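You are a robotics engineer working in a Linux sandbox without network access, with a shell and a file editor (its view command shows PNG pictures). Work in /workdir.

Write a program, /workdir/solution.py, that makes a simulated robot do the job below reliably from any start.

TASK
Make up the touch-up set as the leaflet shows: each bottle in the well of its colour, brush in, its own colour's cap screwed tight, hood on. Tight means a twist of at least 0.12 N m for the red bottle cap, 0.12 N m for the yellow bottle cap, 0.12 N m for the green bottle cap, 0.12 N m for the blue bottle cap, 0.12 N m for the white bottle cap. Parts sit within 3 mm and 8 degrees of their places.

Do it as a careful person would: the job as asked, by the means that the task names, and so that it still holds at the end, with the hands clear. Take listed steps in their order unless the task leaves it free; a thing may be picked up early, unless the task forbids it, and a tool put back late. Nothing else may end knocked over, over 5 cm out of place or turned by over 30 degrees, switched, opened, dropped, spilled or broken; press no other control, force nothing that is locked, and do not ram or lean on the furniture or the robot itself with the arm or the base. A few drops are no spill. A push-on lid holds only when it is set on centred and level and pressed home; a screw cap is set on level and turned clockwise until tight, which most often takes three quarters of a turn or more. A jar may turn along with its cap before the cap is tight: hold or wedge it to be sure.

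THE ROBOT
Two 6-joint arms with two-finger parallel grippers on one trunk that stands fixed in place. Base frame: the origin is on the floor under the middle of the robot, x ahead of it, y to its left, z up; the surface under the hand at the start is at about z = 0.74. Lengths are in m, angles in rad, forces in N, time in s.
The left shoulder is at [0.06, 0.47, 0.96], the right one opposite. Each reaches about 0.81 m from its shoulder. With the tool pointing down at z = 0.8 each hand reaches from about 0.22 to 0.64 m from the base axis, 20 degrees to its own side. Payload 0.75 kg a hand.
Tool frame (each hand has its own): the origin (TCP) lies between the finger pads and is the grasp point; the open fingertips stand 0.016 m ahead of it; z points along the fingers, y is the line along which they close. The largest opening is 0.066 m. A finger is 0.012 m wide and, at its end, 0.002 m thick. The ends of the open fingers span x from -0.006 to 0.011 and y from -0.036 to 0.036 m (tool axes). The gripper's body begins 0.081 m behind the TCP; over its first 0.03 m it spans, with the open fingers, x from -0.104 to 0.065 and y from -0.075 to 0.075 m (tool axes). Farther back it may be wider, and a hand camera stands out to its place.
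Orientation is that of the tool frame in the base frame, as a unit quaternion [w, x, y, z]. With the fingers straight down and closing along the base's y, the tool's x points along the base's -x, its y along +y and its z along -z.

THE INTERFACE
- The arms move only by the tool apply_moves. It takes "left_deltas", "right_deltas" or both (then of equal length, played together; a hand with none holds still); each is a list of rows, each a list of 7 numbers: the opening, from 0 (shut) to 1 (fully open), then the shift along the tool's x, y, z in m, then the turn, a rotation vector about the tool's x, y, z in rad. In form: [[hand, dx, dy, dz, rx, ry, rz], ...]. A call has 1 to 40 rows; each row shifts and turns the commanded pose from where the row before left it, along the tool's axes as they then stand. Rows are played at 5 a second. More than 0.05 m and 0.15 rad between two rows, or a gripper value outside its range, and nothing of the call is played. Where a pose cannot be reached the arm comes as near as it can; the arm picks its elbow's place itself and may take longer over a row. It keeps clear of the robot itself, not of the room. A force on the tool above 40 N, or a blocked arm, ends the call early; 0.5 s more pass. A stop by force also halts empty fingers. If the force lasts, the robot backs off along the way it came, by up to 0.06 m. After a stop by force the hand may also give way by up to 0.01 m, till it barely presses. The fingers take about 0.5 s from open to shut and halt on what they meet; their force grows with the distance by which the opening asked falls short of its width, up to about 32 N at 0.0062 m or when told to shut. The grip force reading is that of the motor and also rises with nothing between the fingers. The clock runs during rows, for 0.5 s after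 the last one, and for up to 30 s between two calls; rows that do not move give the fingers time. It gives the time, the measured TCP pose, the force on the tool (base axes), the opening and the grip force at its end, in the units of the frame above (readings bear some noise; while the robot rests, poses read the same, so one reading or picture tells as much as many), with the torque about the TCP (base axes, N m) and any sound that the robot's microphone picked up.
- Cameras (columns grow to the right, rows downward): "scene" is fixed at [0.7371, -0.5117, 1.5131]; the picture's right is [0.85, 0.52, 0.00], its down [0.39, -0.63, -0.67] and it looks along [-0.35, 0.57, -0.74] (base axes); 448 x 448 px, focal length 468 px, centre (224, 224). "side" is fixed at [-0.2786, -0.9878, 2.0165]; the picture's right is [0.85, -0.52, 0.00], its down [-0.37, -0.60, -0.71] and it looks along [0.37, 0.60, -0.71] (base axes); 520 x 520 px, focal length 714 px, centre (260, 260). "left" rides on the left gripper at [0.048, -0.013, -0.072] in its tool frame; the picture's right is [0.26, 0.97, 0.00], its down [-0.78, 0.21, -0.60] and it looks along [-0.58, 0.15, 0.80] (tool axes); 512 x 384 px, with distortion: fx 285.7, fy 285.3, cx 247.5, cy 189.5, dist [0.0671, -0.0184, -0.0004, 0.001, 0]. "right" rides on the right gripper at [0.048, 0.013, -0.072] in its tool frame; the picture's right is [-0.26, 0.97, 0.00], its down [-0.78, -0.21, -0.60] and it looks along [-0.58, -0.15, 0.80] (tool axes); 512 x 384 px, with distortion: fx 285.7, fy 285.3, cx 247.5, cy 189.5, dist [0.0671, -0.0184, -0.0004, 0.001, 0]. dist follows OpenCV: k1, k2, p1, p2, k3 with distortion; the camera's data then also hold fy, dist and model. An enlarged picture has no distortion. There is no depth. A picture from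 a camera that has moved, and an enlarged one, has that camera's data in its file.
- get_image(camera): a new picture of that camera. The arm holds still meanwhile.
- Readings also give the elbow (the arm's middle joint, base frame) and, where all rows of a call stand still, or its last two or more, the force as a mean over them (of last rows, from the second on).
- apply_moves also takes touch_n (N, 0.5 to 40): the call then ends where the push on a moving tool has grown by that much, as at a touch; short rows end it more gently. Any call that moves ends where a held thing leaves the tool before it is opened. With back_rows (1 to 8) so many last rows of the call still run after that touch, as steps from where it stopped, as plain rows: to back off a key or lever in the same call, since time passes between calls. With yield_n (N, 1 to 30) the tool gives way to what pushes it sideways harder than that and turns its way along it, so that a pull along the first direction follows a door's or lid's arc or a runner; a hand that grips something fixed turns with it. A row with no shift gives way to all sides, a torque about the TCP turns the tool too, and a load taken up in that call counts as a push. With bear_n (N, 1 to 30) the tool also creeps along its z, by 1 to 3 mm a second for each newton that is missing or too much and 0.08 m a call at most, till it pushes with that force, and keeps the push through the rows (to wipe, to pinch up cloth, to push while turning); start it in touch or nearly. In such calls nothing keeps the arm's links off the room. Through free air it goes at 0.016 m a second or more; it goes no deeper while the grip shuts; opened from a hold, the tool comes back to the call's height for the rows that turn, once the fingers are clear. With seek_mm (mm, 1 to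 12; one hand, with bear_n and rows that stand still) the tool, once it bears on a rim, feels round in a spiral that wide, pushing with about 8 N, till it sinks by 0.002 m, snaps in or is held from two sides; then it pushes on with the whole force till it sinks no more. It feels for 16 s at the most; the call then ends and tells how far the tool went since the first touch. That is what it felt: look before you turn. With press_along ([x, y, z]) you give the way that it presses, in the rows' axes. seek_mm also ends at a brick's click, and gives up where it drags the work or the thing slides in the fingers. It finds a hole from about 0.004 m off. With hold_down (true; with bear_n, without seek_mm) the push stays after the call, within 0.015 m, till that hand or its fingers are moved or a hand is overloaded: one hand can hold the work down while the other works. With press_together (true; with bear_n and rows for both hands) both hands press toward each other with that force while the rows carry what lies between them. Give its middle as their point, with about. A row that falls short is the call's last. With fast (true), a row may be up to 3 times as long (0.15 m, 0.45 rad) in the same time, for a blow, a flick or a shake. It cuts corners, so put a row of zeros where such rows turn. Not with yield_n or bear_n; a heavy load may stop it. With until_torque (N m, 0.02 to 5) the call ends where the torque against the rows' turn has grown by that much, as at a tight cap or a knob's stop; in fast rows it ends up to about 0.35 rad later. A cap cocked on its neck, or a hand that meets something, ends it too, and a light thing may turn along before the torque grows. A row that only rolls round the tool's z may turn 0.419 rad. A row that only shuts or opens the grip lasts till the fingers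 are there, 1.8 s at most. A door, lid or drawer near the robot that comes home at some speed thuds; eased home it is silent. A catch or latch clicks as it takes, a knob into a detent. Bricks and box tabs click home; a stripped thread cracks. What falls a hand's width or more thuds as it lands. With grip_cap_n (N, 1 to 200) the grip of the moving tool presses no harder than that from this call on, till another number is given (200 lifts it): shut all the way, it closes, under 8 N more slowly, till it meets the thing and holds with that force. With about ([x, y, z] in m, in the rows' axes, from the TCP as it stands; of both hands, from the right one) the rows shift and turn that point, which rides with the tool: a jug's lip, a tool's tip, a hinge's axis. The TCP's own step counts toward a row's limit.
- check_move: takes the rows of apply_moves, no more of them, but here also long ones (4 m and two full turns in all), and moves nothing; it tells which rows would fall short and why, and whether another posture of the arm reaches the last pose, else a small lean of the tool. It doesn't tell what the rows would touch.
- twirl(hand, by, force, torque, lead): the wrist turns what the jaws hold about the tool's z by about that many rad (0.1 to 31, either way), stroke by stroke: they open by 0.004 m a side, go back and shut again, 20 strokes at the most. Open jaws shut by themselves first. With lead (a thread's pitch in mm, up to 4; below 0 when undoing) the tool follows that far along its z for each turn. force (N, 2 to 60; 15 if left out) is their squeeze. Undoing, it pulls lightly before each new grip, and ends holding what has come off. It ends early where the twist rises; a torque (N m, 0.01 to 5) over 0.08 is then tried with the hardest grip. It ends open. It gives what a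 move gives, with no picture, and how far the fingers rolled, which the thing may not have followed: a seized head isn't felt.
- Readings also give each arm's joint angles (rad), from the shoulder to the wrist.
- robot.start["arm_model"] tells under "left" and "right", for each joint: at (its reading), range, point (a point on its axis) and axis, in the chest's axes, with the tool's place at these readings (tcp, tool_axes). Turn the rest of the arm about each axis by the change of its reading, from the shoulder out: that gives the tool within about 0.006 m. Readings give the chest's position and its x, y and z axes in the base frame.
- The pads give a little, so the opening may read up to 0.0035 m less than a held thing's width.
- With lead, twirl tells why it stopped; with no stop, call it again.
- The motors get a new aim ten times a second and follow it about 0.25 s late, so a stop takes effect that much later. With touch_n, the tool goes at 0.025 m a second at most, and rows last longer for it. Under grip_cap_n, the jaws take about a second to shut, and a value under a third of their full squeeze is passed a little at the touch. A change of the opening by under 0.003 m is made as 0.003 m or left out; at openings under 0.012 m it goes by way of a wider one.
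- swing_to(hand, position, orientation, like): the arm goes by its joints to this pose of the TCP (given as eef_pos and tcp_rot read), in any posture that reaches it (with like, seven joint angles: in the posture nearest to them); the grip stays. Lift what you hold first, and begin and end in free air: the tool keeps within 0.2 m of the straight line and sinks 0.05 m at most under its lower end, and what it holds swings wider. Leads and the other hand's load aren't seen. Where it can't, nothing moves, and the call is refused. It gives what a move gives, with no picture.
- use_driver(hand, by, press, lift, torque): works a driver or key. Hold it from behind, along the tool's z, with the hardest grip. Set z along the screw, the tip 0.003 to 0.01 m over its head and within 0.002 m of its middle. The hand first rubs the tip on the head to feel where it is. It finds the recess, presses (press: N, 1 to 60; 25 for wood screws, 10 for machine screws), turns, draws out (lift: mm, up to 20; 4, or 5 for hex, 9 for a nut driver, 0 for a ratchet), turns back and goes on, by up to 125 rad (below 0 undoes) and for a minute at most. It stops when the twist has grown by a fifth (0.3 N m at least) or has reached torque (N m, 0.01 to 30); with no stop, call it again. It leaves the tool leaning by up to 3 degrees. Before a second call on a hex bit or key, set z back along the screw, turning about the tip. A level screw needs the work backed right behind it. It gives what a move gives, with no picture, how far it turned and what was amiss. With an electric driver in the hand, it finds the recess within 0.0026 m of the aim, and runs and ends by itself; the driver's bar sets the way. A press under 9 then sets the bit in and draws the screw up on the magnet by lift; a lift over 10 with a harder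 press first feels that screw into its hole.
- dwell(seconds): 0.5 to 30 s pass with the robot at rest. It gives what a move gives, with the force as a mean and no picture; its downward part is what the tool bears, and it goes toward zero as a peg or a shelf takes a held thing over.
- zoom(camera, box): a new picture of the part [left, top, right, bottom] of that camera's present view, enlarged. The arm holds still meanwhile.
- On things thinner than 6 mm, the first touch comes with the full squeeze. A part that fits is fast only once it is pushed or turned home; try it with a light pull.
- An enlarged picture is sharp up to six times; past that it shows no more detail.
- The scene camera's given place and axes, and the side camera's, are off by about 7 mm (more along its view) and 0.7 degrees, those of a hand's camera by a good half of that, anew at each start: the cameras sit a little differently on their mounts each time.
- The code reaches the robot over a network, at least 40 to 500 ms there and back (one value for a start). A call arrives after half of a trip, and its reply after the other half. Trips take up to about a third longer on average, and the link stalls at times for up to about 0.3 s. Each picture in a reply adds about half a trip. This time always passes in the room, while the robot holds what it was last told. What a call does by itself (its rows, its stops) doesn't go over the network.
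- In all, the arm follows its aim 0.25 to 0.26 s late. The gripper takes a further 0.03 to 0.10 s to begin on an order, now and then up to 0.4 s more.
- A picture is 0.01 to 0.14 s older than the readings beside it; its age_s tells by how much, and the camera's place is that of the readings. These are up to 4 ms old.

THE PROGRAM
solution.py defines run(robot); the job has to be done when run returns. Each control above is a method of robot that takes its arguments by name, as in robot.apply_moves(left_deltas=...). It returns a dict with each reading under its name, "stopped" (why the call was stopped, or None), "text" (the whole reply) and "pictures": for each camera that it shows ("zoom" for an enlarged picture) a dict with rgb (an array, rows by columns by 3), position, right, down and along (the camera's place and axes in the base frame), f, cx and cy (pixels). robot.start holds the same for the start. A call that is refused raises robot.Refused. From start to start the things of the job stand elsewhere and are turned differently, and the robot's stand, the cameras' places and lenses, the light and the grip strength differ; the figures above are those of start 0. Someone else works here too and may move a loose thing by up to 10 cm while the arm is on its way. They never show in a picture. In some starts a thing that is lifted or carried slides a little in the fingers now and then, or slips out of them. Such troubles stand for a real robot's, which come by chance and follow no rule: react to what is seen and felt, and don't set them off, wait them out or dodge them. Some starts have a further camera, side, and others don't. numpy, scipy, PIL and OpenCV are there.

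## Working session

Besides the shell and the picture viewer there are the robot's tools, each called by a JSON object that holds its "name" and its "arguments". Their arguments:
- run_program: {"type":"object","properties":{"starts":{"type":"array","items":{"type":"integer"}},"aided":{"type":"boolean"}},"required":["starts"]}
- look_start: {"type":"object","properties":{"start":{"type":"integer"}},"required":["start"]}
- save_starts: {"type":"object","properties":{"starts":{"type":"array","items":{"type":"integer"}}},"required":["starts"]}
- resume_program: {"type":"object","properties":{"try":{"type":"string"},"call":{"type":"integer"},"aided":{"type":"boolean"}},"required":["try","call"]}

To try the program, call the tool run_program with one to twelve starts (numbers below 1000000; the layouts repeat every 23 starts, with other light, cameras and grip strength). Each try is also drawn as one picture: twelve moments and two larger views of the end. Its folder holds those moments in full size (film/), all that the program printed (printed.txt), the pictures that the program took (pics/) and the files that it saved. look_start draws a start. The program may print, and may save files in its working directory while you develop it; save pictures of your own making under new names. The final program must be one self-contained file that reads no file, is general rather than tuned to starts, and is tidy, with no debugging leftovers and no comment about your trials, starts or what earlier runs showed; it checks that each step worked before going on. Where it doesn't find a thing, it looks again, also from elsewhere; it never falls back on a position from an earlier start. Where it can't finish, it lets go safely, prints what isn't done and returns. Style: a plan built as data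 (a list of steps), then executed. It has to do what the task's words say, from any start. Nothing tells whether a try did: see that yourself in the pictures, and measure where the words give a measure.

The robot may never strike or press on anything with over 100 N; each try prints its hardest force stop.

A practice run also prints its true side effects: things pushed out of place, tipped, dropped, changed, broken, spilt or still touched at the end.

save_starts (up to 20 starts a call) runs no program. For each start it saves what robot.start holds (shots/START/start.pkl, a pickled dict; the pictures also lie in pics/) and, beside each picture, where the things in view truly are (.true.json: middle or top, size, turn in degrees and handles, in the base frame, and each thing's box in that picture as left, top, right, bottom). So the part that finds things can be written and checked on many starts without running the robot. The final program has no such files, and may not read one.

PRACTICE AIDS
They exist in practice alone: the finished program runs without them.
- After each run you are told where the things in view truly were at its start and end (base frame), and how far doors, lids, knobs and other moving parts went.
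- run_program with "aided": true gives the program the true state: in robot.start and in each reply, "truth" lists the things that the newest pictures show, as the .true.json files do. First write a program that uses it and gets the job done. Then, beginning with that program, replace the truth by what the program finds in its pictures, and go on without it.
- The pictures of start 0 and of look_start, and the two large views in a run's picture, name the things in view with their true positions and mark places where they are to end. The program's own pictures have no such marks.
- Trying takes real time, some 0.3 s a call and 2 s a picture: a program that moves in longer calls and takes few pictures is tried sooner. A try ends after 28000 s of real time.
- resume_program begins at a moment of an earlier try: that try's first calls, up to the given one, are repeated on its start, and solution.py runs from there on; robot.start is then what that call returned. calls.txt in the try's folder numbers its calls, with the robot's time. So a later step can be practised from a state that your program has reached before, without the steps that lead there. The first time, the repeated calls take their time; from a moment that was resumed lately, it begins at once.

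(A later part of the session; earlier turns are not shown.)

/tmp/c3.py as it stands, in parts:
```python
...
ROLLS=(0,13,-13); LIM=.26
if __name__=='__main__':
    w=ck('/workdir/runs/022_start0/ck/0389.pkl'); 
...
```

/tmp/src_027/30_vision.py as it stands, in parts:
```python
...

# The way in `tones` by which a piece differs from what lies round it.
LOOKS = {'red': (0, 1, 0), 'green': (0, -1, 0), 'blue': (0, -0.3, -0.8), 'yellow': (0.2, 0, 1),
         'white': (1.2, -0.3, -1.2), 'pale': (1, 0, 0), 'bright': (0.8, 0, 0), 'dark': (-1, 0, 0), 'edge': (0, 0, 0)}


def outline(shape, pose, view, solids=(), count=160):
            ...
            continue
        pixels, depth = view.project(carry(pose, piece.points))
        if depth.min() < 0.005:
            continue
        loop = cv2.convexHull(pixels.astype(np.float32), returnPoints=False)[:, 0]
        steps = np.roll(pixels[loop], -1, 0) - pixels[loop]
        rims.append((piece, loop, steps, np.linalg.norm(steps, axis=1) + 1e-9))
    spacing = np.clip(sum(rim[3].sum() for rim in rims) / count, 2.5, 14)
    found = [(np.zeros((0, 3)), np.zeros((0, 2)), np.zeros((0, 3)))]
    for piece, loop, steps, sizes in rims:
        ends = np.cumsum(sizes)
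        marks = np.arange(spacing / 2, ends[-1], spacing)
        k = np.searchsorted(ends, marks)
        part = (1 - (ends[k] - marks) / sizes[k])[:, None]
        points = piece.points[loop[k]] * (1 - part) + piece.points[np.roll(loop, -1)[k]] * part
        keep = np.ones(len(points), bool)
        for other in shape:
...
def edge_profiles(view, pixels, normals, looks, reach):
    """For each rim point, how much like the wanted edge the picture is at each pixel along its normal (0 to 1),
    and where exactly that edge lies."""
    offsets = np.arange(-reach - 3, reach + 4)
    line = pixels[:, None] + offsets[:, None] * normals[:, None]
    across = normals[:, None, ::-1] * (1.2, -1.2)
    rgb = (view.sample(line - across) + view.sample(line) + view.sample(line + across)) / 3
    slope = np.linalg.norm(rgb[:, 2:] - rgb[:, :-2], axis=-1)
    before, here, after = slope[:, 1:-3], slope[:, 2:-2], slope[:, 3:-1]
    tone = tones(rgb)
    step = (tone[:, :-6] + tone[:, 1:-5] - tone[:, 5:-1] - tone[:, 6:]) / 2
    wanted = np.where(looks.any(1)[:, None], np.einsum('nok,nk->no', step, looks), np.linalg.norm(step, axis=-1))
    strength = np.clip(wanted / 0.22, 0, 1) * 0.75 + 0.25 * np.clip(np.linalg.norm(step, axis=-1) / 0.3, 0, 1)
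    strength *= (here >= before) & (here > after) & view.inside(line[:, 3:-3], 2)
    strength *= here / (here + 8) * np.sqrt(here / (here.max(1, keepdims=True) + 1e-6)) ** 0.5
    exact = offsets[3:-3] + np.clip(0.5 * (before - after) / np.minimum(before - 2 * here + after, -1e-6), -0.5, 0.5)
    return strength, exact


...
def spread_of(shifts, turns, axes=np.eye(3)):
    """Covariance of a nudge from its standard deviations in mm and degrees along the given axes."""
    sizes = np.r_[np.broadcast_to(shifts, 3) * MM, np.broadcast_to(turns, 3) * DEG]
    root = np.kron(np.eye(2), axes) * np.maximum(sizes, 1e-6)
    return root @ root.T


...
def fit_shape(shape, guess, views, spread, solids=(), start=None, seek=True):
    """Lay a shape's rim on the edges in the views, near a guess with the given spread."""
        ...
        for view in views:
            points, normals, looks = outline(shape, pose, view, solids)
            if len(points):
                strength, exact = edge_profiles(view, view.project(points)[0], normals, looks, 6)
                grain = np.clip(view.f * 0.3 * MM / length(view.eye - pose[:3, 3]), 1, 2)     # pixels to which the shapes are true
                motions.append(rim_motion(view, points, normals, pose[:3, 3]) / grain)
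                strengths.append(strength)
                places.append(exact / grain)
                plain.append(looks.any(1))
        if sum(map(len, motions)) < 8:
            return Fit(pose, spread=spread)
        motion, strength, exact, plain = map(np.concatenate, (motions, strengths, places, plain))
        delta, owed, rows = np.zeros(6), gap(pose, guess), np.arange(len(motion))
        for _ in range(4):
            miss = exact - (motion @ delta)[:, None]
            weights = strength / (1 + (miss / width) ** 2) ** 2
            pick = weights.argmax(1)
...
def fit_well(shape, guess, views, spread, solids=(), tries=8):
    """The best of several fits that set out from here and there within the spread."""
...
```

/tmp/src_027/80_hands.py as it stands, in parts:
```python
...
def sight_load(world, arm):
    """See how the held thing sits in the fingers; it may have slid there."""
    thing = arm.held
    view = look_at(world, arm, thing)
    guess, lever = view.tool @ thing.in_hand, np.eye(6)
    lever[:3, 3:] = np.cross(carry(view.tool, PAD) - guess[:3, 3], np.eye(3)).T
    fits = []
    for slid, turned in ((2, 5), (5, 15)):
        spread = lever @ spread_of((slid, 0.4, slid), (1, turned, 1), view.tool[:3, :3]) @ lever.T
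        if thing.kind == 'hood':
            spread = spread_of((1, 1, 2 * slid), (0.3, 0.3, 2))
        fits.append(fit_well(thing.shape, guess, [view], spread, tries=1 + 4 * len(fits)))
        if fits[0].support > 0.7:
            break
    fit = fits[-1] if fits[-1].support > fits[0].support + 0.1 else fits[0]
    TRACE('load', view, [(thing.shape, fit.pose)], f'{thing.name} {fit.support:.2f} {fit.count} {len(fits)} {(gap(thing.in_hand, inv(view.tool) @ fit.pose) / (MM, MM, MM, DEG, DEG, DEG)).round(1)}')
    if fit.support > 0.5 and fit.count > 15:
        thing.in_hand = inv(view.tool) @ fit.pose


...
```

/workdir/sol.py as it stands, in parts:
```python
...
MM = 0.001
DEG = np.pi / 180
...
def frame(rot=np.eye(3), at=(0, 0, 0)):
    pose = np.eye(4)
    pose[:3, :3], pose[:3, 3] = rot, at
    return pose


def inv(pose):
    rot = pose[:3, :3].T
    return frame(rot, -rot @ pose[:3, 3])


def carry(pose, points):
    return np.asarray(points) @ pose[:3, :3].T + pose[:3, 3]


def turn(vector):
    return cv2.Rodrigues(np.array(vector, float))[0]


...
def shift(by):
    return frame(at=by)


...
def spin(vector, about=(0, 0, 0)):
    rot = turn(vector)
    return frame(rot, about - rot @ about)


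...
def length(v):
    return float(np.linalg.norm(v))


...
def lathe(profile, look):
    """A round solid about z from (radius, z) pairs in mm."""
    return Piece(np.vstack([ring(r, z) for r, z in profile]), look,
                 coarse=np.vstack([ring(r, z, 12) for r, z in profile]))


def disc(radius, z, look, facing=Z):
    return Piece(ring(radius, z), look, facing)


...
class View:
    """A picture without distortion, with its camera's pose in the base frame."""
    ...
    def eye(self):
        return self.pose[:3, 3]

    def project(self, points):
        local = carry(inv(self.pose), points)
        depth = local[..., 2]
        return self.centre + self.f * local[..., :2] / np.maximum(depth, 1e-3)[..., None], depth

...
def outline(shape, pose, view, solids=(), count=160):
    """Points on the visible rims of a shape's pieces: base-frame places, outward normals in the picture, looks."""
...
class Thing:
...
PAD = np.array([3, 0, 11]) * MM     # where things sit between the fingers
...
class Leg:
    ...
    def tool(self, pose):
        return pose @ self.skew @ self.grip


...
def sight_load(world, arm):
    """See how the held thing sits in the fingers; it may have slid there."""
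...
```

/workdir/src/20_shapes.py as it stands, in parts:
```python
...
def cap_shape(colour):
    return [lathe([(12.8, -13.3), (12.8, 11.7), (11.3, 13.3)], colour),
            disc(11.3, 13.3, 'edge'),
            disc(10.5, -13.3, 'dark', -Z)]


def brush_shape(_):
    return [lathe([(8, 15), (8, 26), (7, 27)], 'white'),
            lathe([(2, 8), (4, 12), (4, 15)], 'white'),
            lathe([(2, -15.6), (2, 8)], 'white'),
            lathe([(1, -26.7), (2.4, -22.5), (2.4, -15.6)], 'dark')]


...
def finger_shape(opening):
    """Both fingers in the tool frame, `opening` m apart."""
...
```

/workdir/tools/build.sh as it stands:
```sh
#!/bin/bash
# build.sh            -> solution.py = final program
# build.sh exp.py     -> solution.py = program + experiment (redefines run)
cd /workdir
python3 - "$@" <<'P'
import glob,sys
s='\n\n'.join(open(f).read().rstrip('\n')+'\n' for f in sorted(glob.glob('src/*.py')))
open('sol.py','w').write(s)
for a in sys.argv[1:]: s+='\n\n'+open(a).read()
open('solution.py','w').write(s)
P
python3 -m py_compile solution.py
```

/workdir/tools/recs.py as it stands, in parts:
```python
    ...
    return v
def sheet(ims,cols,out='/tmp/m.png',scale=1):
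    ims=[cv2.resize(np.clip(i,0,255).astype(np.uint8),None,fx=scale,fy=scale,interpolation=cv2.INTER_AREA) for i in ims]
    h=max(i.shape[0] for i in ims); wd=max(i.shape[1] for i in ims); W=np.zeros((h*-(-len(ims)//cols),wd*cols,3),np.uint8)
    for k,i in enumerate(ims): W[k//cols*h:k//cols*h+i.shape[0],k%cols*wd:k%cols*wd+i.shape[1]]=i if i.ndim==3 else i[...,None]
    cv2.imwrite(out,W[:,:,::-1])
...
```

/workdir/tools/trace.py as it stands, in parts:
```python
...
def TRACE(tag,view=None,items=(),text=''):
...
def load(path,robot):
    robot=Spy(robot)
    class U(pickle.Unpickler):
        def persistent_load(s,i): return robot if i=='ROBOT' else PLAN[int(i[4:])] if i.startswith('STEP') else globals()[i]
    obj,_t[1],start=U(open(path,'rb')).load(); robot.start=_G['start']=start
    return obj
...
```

```bash
cd /workdir; cat > tools/evalload.py <<'E'
import sys; sys.path.insert(0,'/tmp')
from c3 import *
S=pickle.load(open('/tmp/set27.pkl','rb'))
def view_of(r):
    v=View({**r['pic'],'rgb':cv2.imread(r['file'])[:,:,::-1]}); v.tool=r['tool']; v.pose=v.tool@r['mount']; v.screens=[(p,v.tool) for p in finger_shape(r['w'])]; return v
def ref_of(r):
    T=r['true'].copy(); ok=length(r['dif']-r['gauge'])<.004
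    T[:3,3]-=r['dif'] if ok else r['gauge']
    return T
class W:
    def look(s,arm,pts): return s.v
def ends(P): return carry(P,np.array([[0,0,.024],[0,0,-.026]]))
def show(v,items,text):
    im=np.clip(v.rgb,0,255).astype(np.uint8)[:,:,::-1].copy()
    for k,(shape,pose) in enumerate(items):
        for u in v.project(outline(shape,pose,v,(),200)[0])[0]: cv2.circle(im,tuple((u*16).astype(int)),12,((255,0,255),(0,255,0),(0,0,255))[k],-1,cv2.LINE_AA,4)
    cv2.putText(im,text,(3,14),0,.5,(0,0,0),3); cv2.putText(im,text,(3,14),0,.5,(0,255,255),1); return im
def sheet(ims,path,cols=5):
    ims=ims+[ims[0]*0]*(-len(ims)%cols); cv2.imwrite(path,np.vstack([np.hstack(ims[i:i+cols]) for i in range(0,len(ims),cols)]))
def trial(kind,part,N=4):
    R=[r for r in S if r['tag']=='load' and r['kind']==kind and abs(r['true'][2,2])>.99][part::2]; errs=[]; ims=[]
    for r in R:
        dice=np.random.default_rng(r['n']); v=view_of(r); ref=ref_of(r); w=W(); w.v=v
        if r['d'].endswith('208') and r['n']==304: ref=spin(v.tool[:3,1]*-6*DEG*np.sign(SG),ref[:3,3])@frame(np.eye(3),ref[:3,3])
        pad=carry(v.tool,PAD); e=[]
        for k in range(N):
            slid=(k==N-1)*5.5*MM
            g=shift(Z*slid+v.tool[:3,:3]@(dice.normal(size=3)*(1.3,.3,1.3)*MM))@spin(v.tool[:3,1]*dice.normal()*3*DEG,pad)@ref
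            class A: pass
            a=A(); a.pose=v.tool; a.held=Thing(kind,r['col'],g,inv(v.tool)@g); sol.sight_load(w,a); P=v.tool@a.held.in_hand
            d=ends(P)-ends(ref); e.append((length(d[1,:2])/MM,abs(d[0,2])/MM))
            if e[-1][0]>4 and len(ims)<10 and sum(x[0]>4 for x in e)==1: ims.append(show(v,[(a.held.shape,P),(a.held.shape,ref)],f"{r['d'][-3:]} {r['n']} {k} {e[-1][0]:.1f}"))
        errs.append(e)
    return np.array(errs),ims
SG=1
if __name__=='__main__':
    import multiprocessing as mp
    if len(sys.argv)>2: exec(open(sys.argv[2]).read(),sol.__dict__)
    with mp.Pool(2) as p: res=p.starmap(trial,[(sys.argv[1],0),(sys.argv[1],1)])
    E=np.concatenate([r[0] for r in res]); ims=res[0][1]+res[1][1]
    for name,e in (('plain',E[:,:-1].reshape(-1,2)),('slid',E[:,-1])): print(name,len(e),'tip xy',np.percentile(e[:,0],[50,75,90,97,100]).round(1),'>4:',(e[:,0]>4).sum(),'z',np.percentile(e[:,1],[50,90,100]).round(1))
    if ims: sheet(ims[:15],'/tmp/m.png')
E
export OMP_NUM_THREADS=1 OPENBLAS_NUM_THREADS=1; time python3 tools/evalload.py brush
```

```text
plain 168 tip xy [ 0.7  1.5  5.9  9.2 35.2] >4: 26 z [0.5 1.6 9.6]
slid 56 tip xy [ 0.9  3.2  5.7 15.6 30.6] >4: 10 z [0.9 6.6 8.9]
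real	0m23.155s
user	0m41.672s
sys	0m0.286s
```

View /tmp/m.png

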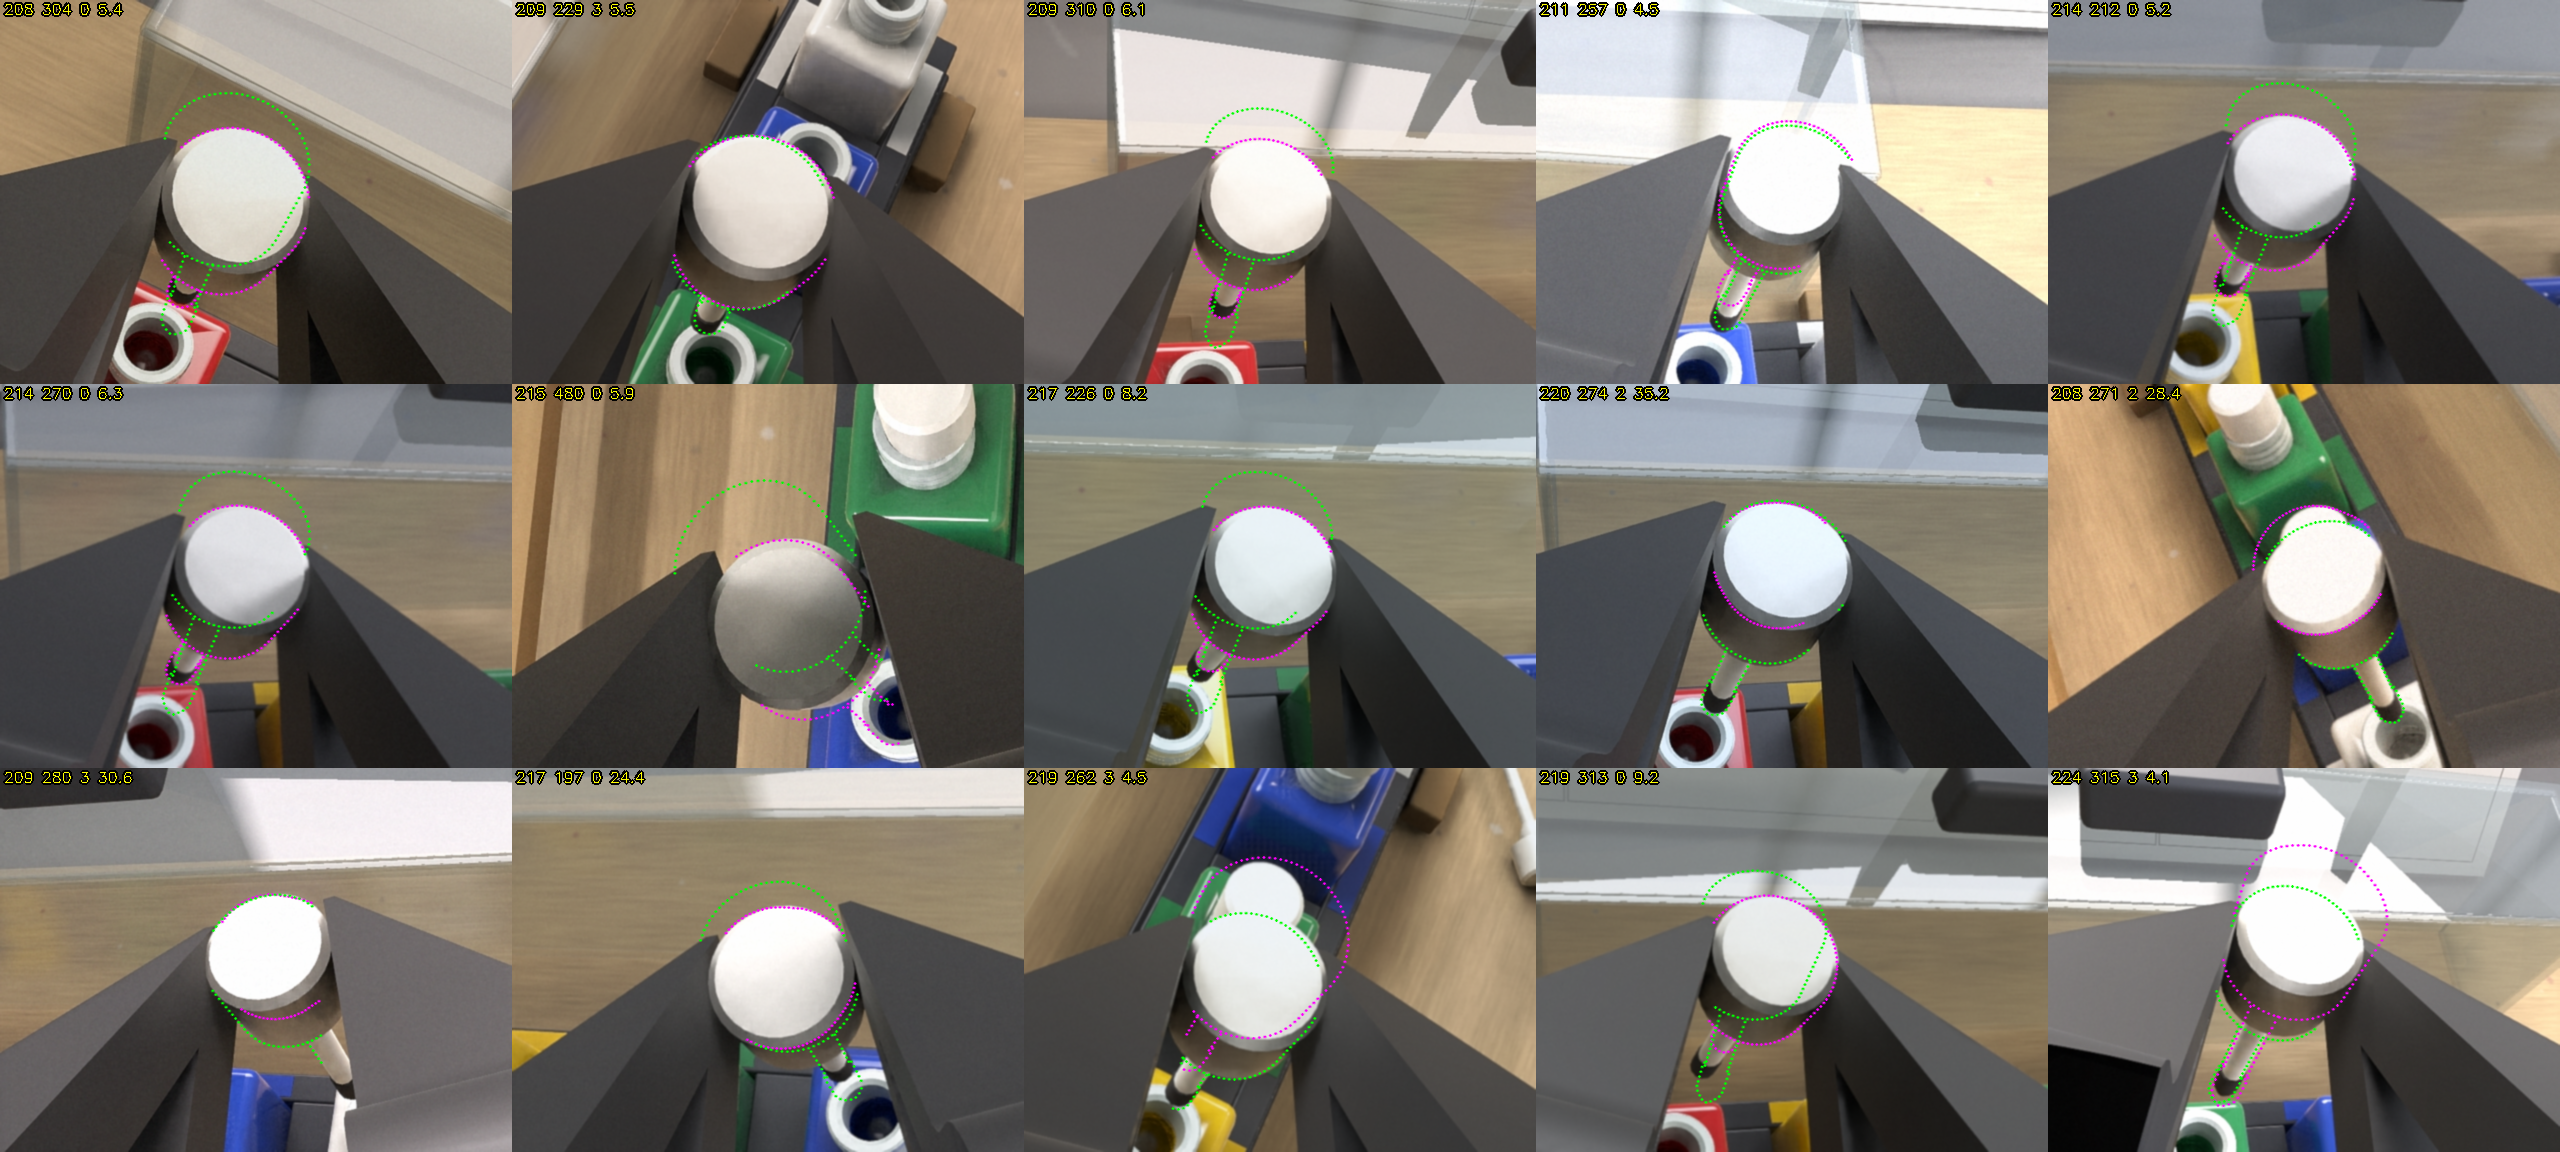

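```bash
cd /workdir; python3 - <<'E'
def sub(f,a,b):
    s=open('src/'+f).read(); assert s.count(a)==1,(f,a,s.count(a)); open('src/'+f,'w').write(s.replace(a,b))
sub('30_vision.py','''# The way in `tones` by which a piece differs from what lies round it.
LOOKS = {'red': (0, 1, 0), 'green': (0, -1, 0), 'blue': (0, -0.3, -0.8), 'yellow': (0.2, 0, 1),
         'white': (1.2, -0.3, -1.2), 'pale': (1, 0, 0), 'bright': (0.8, 0, 0), 'dark': (-1, 0, 0), 'edge': (0, 0, 0)}
''','''# The way in `tones` by which a piece differs from what lies round it, and how far a difference in any way counts.
# A crease need not show at all.
LOOKS = {'red': (0, 1, 0, 0), 'green': (0, -1, 0, 0), 'blue': (0, -0.3, -0.8, 0), 'yellow': (0.2, 0, 1, 0), 'white': (1.2, -0.3, -1.2, 0),
         'pale': (1, 0, 0, 0), 'bright': (0.8, 0, 0, 0), 'dark': (-1, 0, 0, 0), 'shaded': (0, 0, 0, 1.1), 'crease': (0, 0, 0, 1)}
''')
sub('30_vision.py',"np.zeros((0, 2)), np.zeros((0, 3)))]","np.zeros((0, 2)), np.zeros((0, 4)))]")
sub('30_vision.py','''    wanted = np.where(looks.any(1)[:, None], np.einsum('nok,nk->no', step, looks), np.linalg.norm(step, axis=-1))
    strength = np.clip(wanted / 0.22, 0, 1) * 0.75 + 0.25 * np.clip(np.linalg.norm(step, axis=-1) / 0.3, 0, 1)
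''','''    size = np.linalg.norm(step, axis=-1)
    wanted = np.einsum('nok,nk->no', step, looks[:, :3]) + size * looks[:, 3:]
    strength = np.clip(wanted / 0.22, 0, 1) * 0.75 + 0.25 * np.clip(size / 0.3, 0, 1)
''')
sub('30_vision.py',"plain.append(looks.any(1))","plain.append((looks != LOOKS['crease']).any(1))")
sub('20_shapes.py',"disc(11.3, 13.3, 'edge')","disc(11.3, 13.3, 'crease')")
sub('20_shapes.py','''def brush_shape(_):
    return [lathe([(8, 15), (8, 26), (7, 27)], 'white'),
            lathe([(2, 8), (4, 12), (4, 15)], 'white'),
''','''def brush_shape(look):
    """Its head is white, or shaded between the fingers."""
    return [lathe([(8, 15), (8, 26), (7, 27)], look),
            disc(7, 27, 'crease' if look == 'white' else look),
            lathe([(2, 8), (4, 12), (4, 15)], look),
''')
sub('80_hands.py',"fit_well(thing.shape, guess, [view], spread, tries=1 + 4 * len(fits))","fit_well(shape, guess, [view], spread, tries=1 + 4 * len(fits))")
sub('80_hands.py',"    fits = []\n    for slid","    shape, fits = brush_shape('shaded') if thing.kind == 'brush' else thing.shape, []\n    for slid")
sub('80_hands.py',"TRACE('load', view, [(thing.shape, fit.pose)]","TRACE('load', view, [(shape, fit.pose)]")
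E
grep -n "'edge'" src/*.py; tools/build.sh tools/trace.py
cat > /tmp/mkref.py <<'E'
import sys; sys.path.insert(0,'/workdir/tools')
from evalload import *
R=[r for r in S if r['tag']=='load' and r['kind']=='brush' and abs(r['true'][2,2])>.99]; refs={}; ims=[]
sh=brush_shape('shaded')
for r in R:
    v=view_of(r); T=ref_of(r); tilt=np.arccos(T[2,2]); fits=[]
    for sg in (1,-1,0):
        g=frame(turn(v.tool[:3,1]*sg*tilt),T[:3,3])
        for sp in (spread_of(1,1),spread_of(2,2)): fits.append(fit_shape(sh,g,[v],sp))
    f=max(fits,key=lambda f:f.support); refs[r['d'],r['n']]=f.pose
    ims.append(cv2.resize(show(v,[(sh,f.pose)],f"{r['d'][-3:]} {r['n']} {f.support:.2f} {np.arccos(f.pose[2,2])/DEG:.0f}/{tilt/DEG:.0f} {length(f.pose[:3,3]-T[:3,3])/MM:.1f}")[:,:400],None,fx=.62,fy=.62,interpolation=cv2.INTER_AREA))
pickle.dump(refs,open('/tmp/refs.pkl','wb')); sheet(ims,'/tmp/m.png',10)
E
python3 /tmp/mkref.py
```

```text
(no output)
```

View /tmp/m.png

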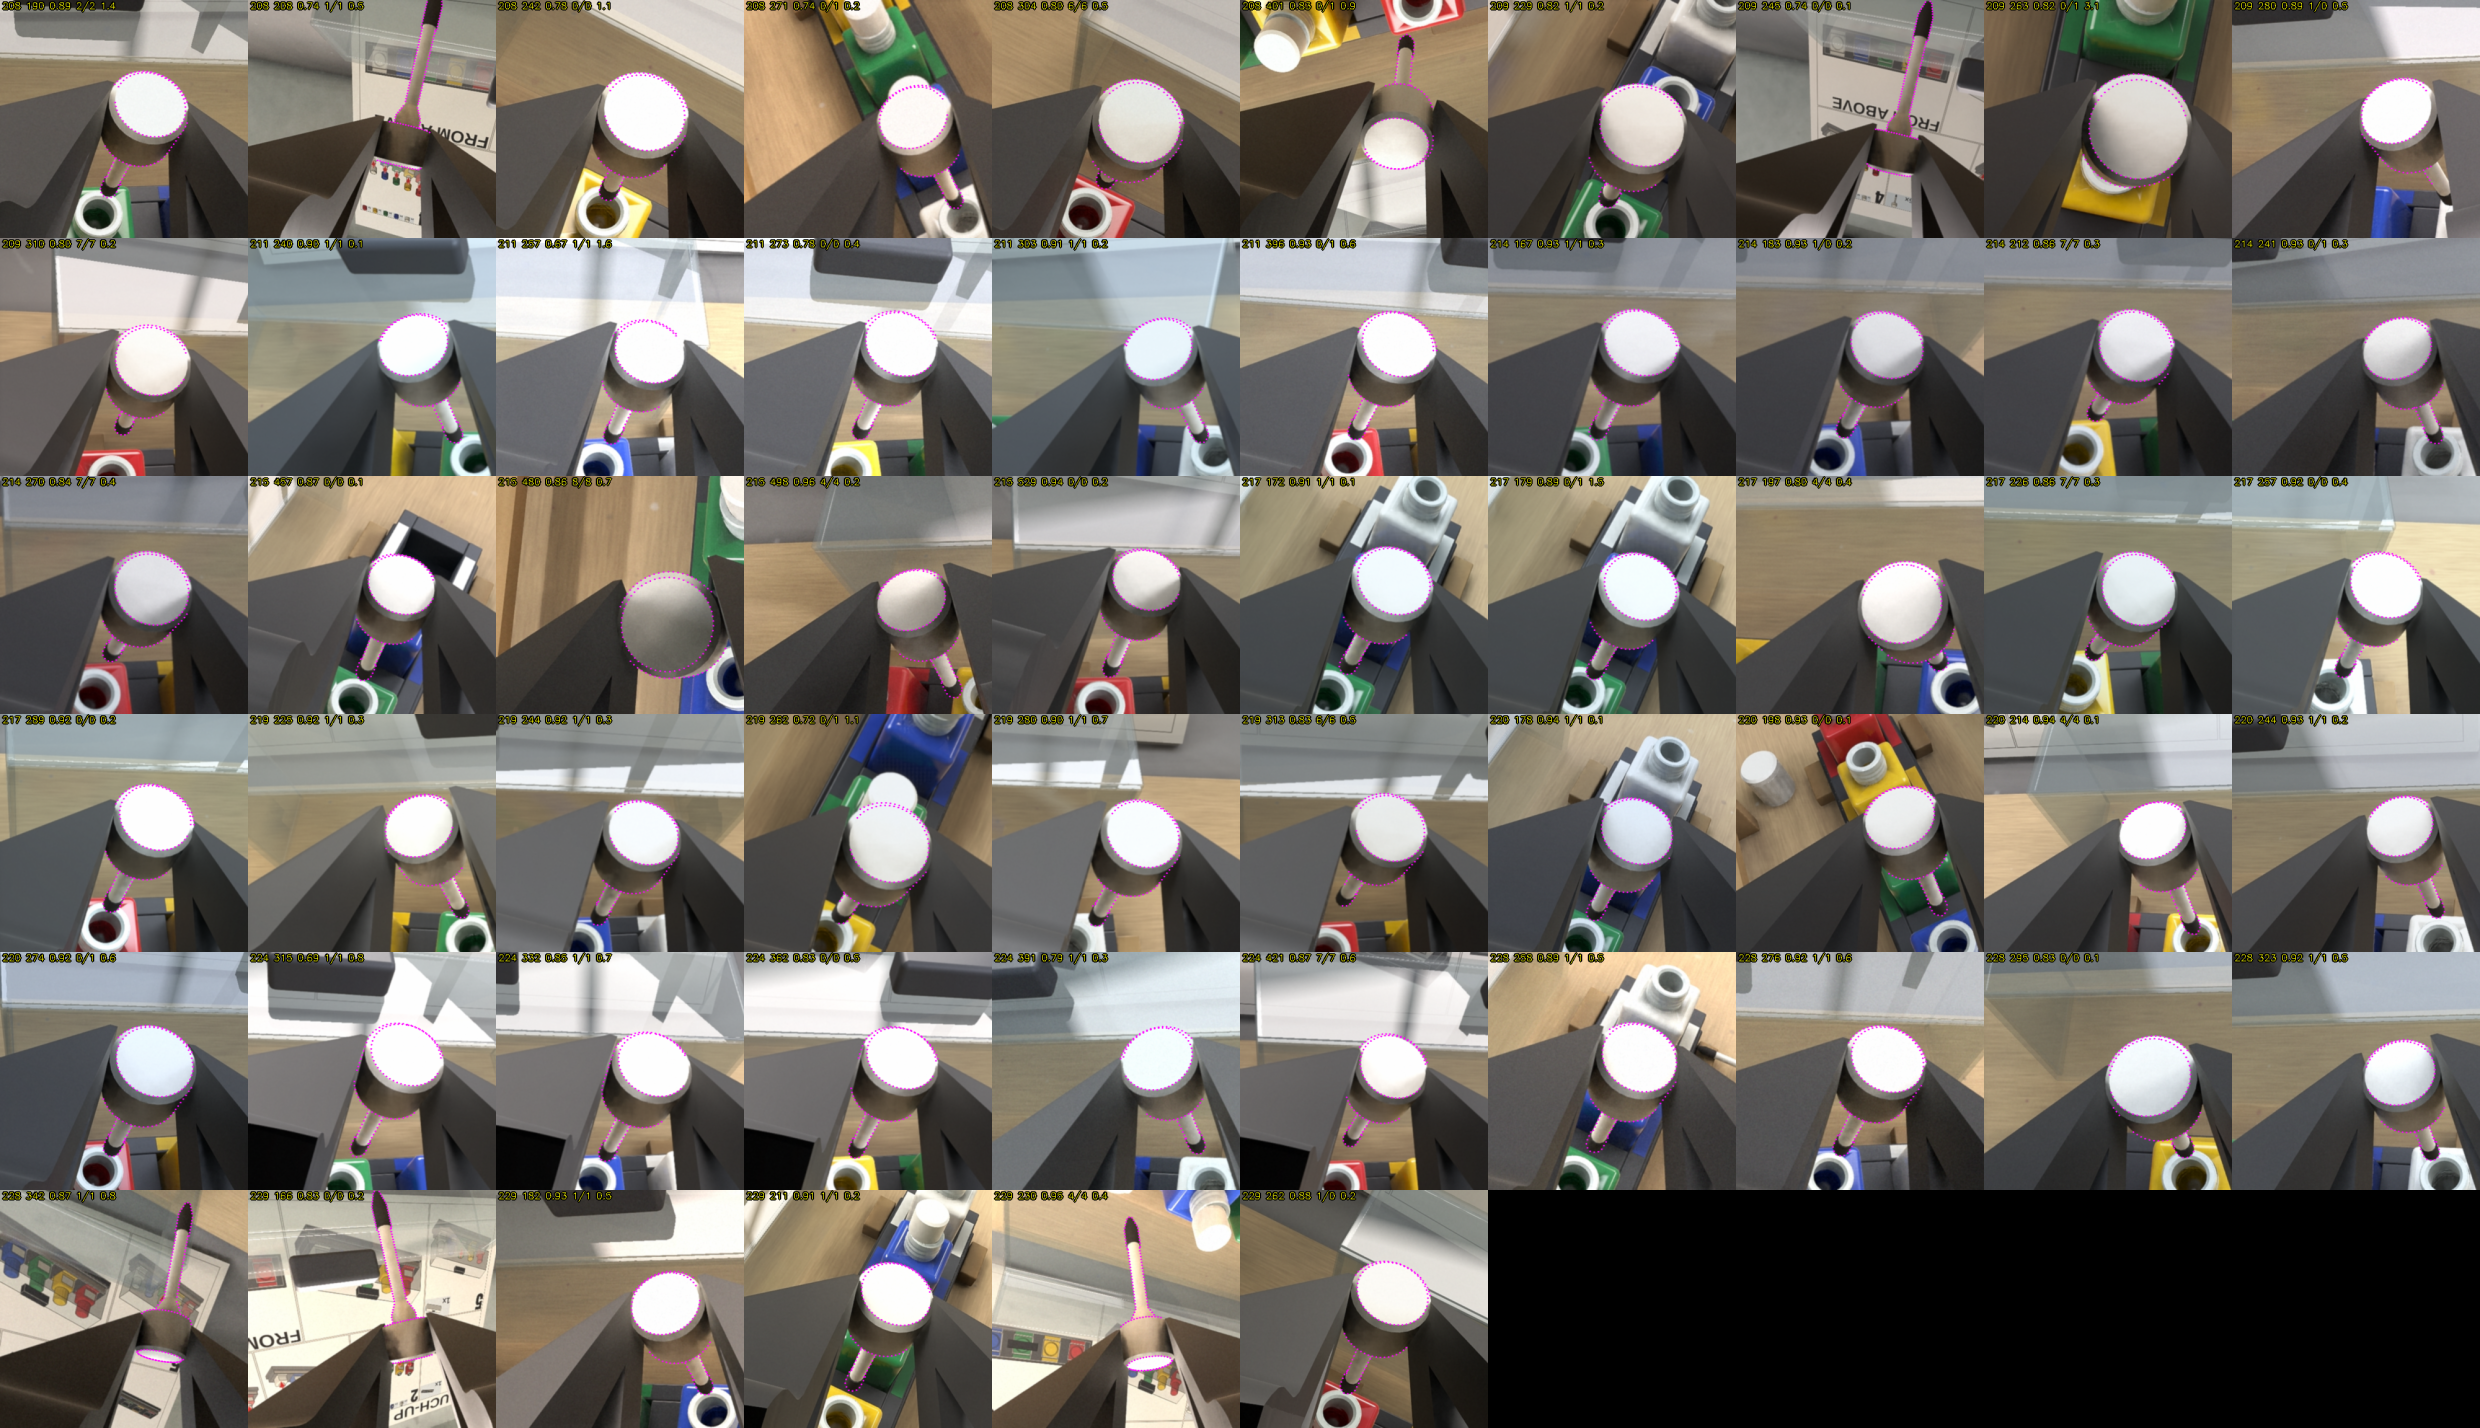

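```bash
cd /workdir; python3 - <<'E'
s=open('tools/evalload.py').read()
s=s.replace("if r['d'].endswith('208') and r['n']==304: ref=spin(v.tool[:3,1]*-6*DEG*np.sign(SG),ref[:3,3])@frame(np.eye(3),ref[:3,3])","ref=REFS.get((r['d'],r['n']),ref)").replace("SG=1","REFS=pickle.load(open('/tmp/refs.pkl','rb'))").replace("dice.normal()*3*DEG","(dice.normal()*2+(k==1)*dice.choice([-7,7]))*DEG")
open('tools/evalload.py','w').write(s)
E
export OMP_NUM_THREADS=1 OPENBLAS_NUM_THREADS=1; time python3 tools/evalload.py brush
```

```text
plain 168 tip xy [0.1 0.2 0.5 1.5 2.5] >4: 0 z [0.2 0.7 2. ]
slid 56 tip xy [0.4 0.6 0.9 1.1 1.4] >4: 0 z [1.1 2.6 3.4]
real	0m9.062s
user	0m16.202s
sys	0m0.262s
```

View /tmp/m.png

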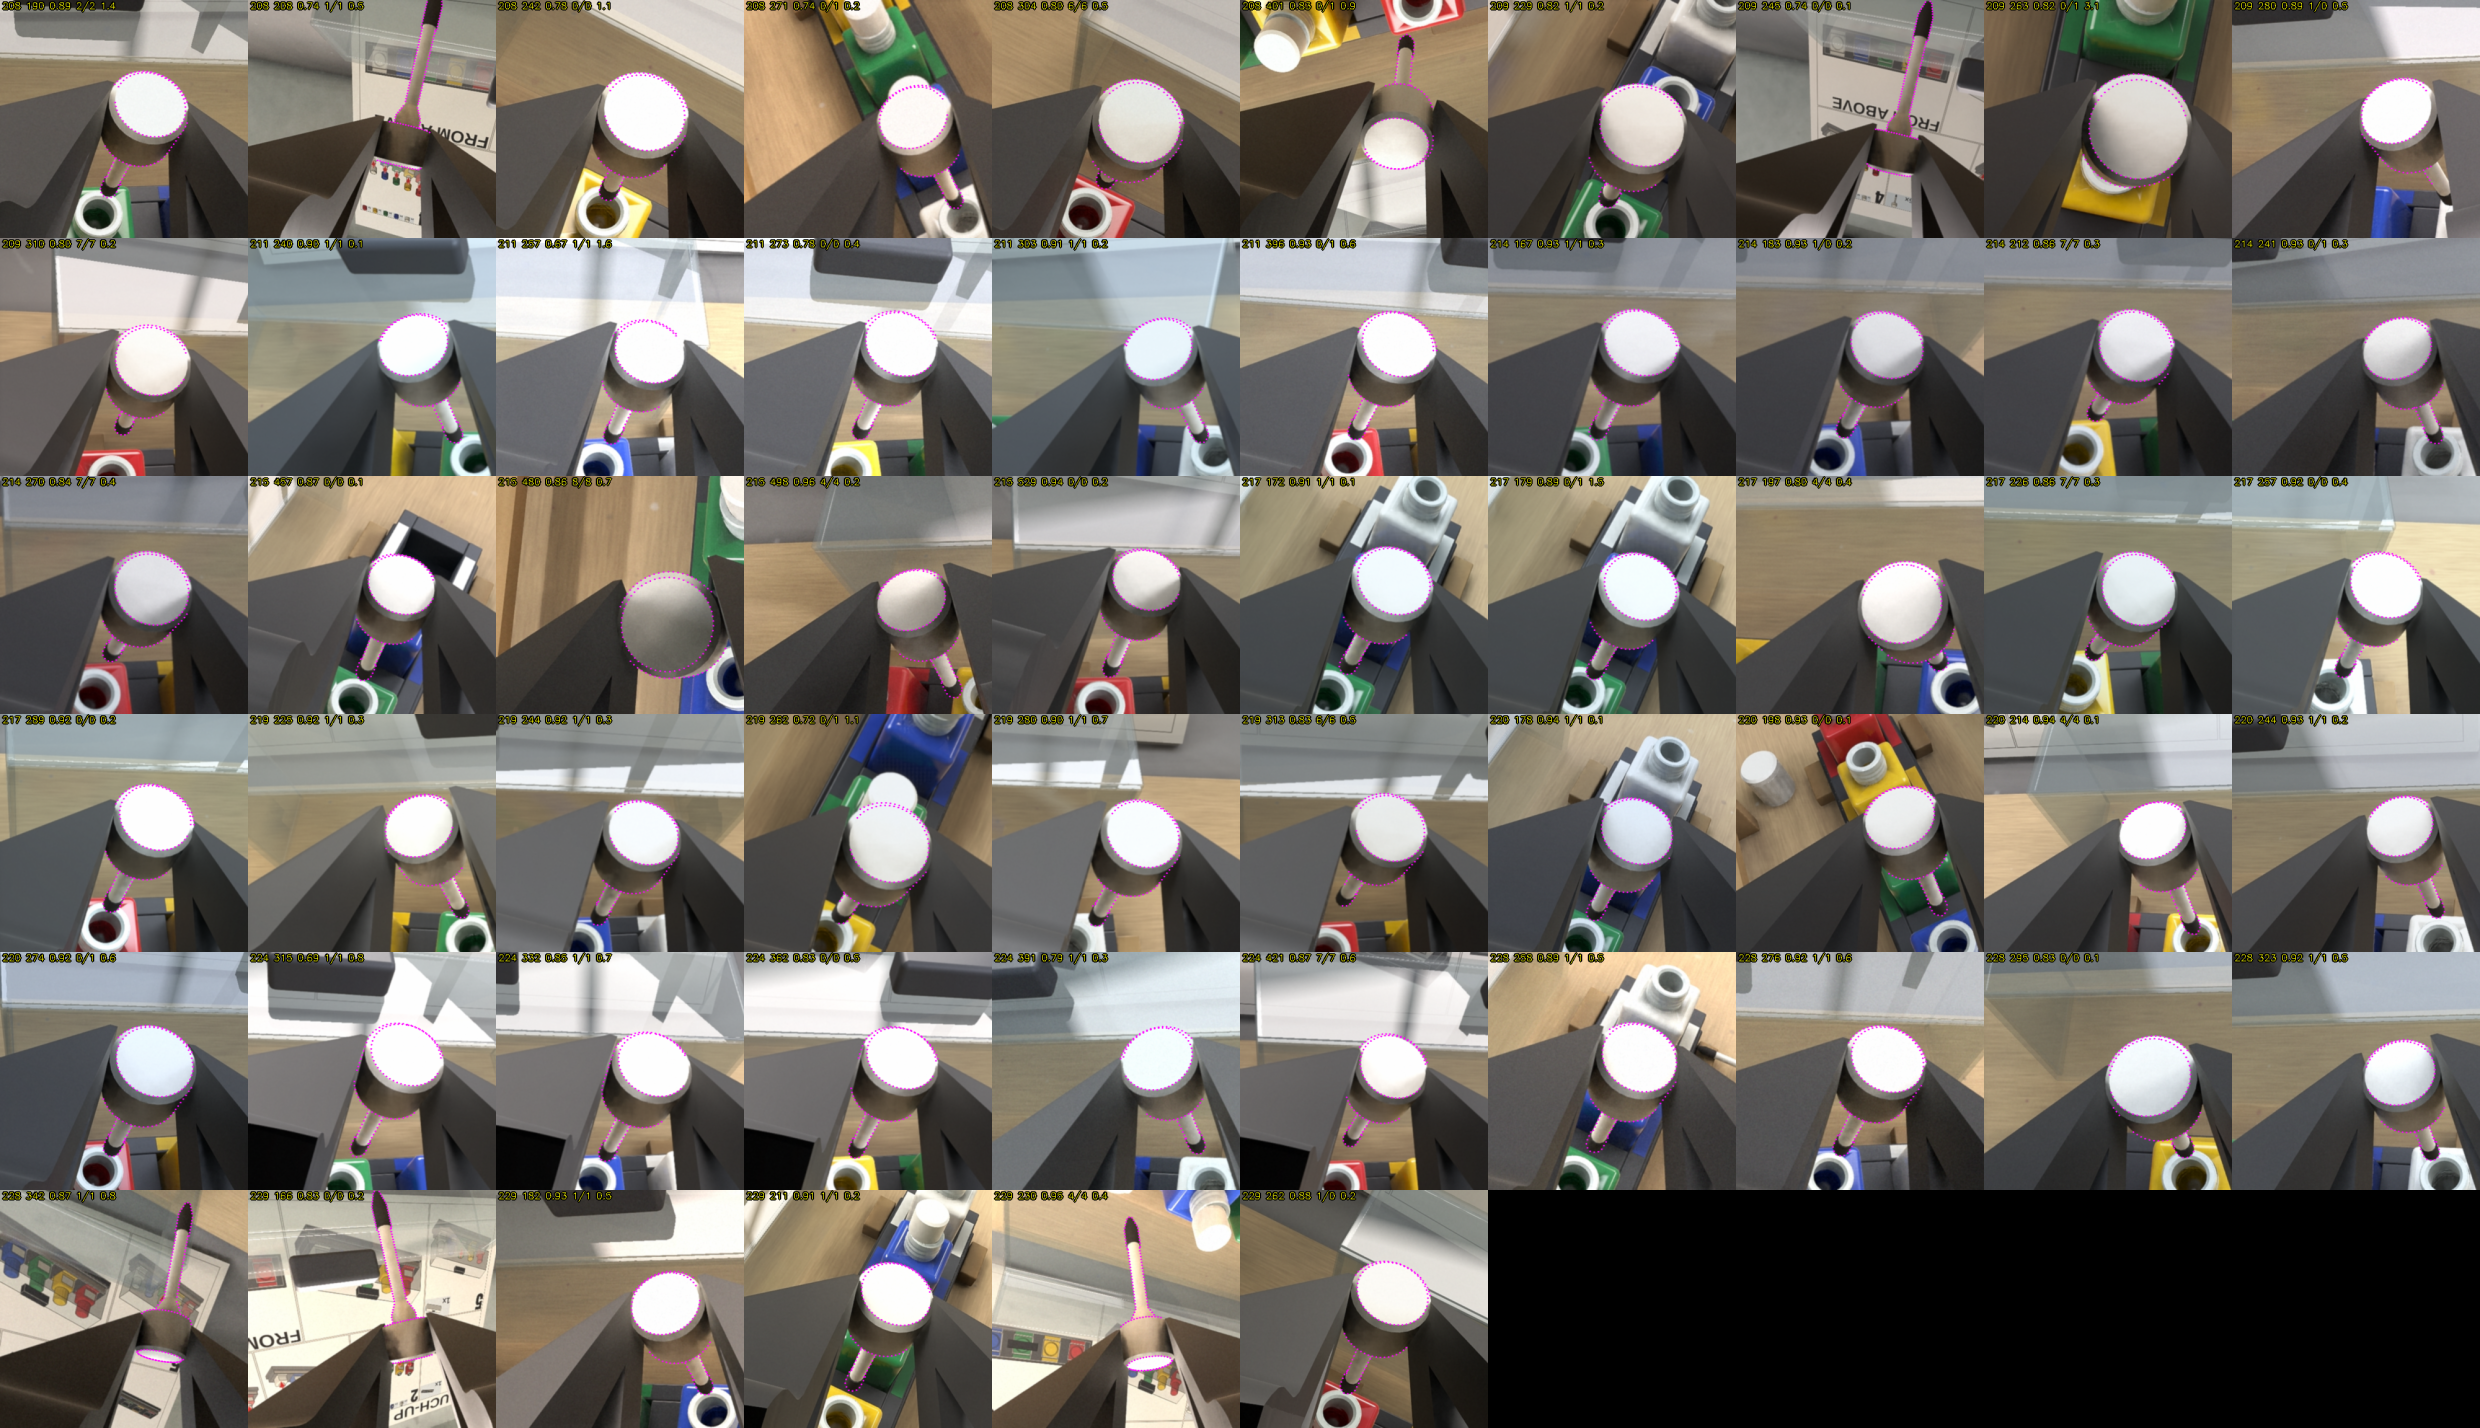

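```bash
cd /workdir; export OMP_NUM_THREADS=1 OPENBLAS_NUM_THREADS=1; sed -i 's/def ends(P): return carry(P,np.array(\[\[0,0,.024\],\[0,0,-.026\]\]))/def ends(P): return carry(P,np.array([[0,0,.024],[0,0,-.013 if "cap" in sys.argv else -.026]]))/; s/and abs(r\[.true.\]\[2,2\])>.99\]/and r["true"][2,2]>(.99 if kind=="brush" else .9995) and (not os.environ.get("COL") or r["col"]==os.environ["COL"])]/' tools/evalload.py
for k in cap bottle; do echo $k; python3 tools/evalload.py $k; COL=white python3 tools/evalload.py $k; done
python3 - <<'E'
def sub(f,a,b):
    s=open('src/'+f).read(); assert s.count(a)==1,(f,a,s.count(a)); open('src/'+f,'w').write(s.replace(a,b))
sub('80_hands.py',"brush_shape('shaded') if thing.kind == 'brush' else thing.shape, []","SHAPES[thing.kind]('shaded') if thing.colour == 'white' else thing.shape, []")
E
tools/build.sh tools/trace.py; for k in cap bottle; do echo shaded $k; COL=white python3 tools/evalload.py $k; done
```

```text
cap
plain 186 tip xy [0.2 0.3 0.5 1.1 1.8] >4: 0 z [0.1 0.2 0.9]
slid 62 tip xy [0.2 0.3 0.5 1.  1.6] >4: 0 z [0.1 0.4 0.9]
plain 33 tip xy [0.2 0.4 0.5 1.1 1.8] >4: 0 z [0.1 0.3 0.8]
slid 11 tip xy [0.2 0.4 1.  1.  1. ] >4: 0 z [0.2 0.3 0.3]
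bottle
plain 210 tip xy [0.4 0.6 1.  2.1 4.9] >4: 2 z [0.3 0.9 3.1]
slid 70 tip xy [0.4 0.6 1.1 1.4 2. ] >4: 0 z [0.5 1.7 6.2]
plain 48 tip xy [0.5 0.8 1.9 3.9 4.9] >4: 2 z [0.3 1.4 3.1]
slid 16 tip xy [0.5 1.  1.2 1.7 2. ] >4: 0 z [0.6 5.7 5.9]
shaded cap
plain 33 tip xy [0.3 0.3 0.5 0.8 0.9] >4: 0 z [0.1 0.3 0.8]
slid 11 tip xy [0.2 0.4 0.4 0.9 1.1] >4: 0 z [0.2 0.3 0.4]
shaded bottle
plain 48 tip xy [0.5 0.8 1.  2.1 2.2] >4: 0 z [0.2 0.9 1.7]
slid 16 tip xy [0.5 1.  1.3 1.6 1.7] >4: 0 z [0.5 1.1 3. ]
```

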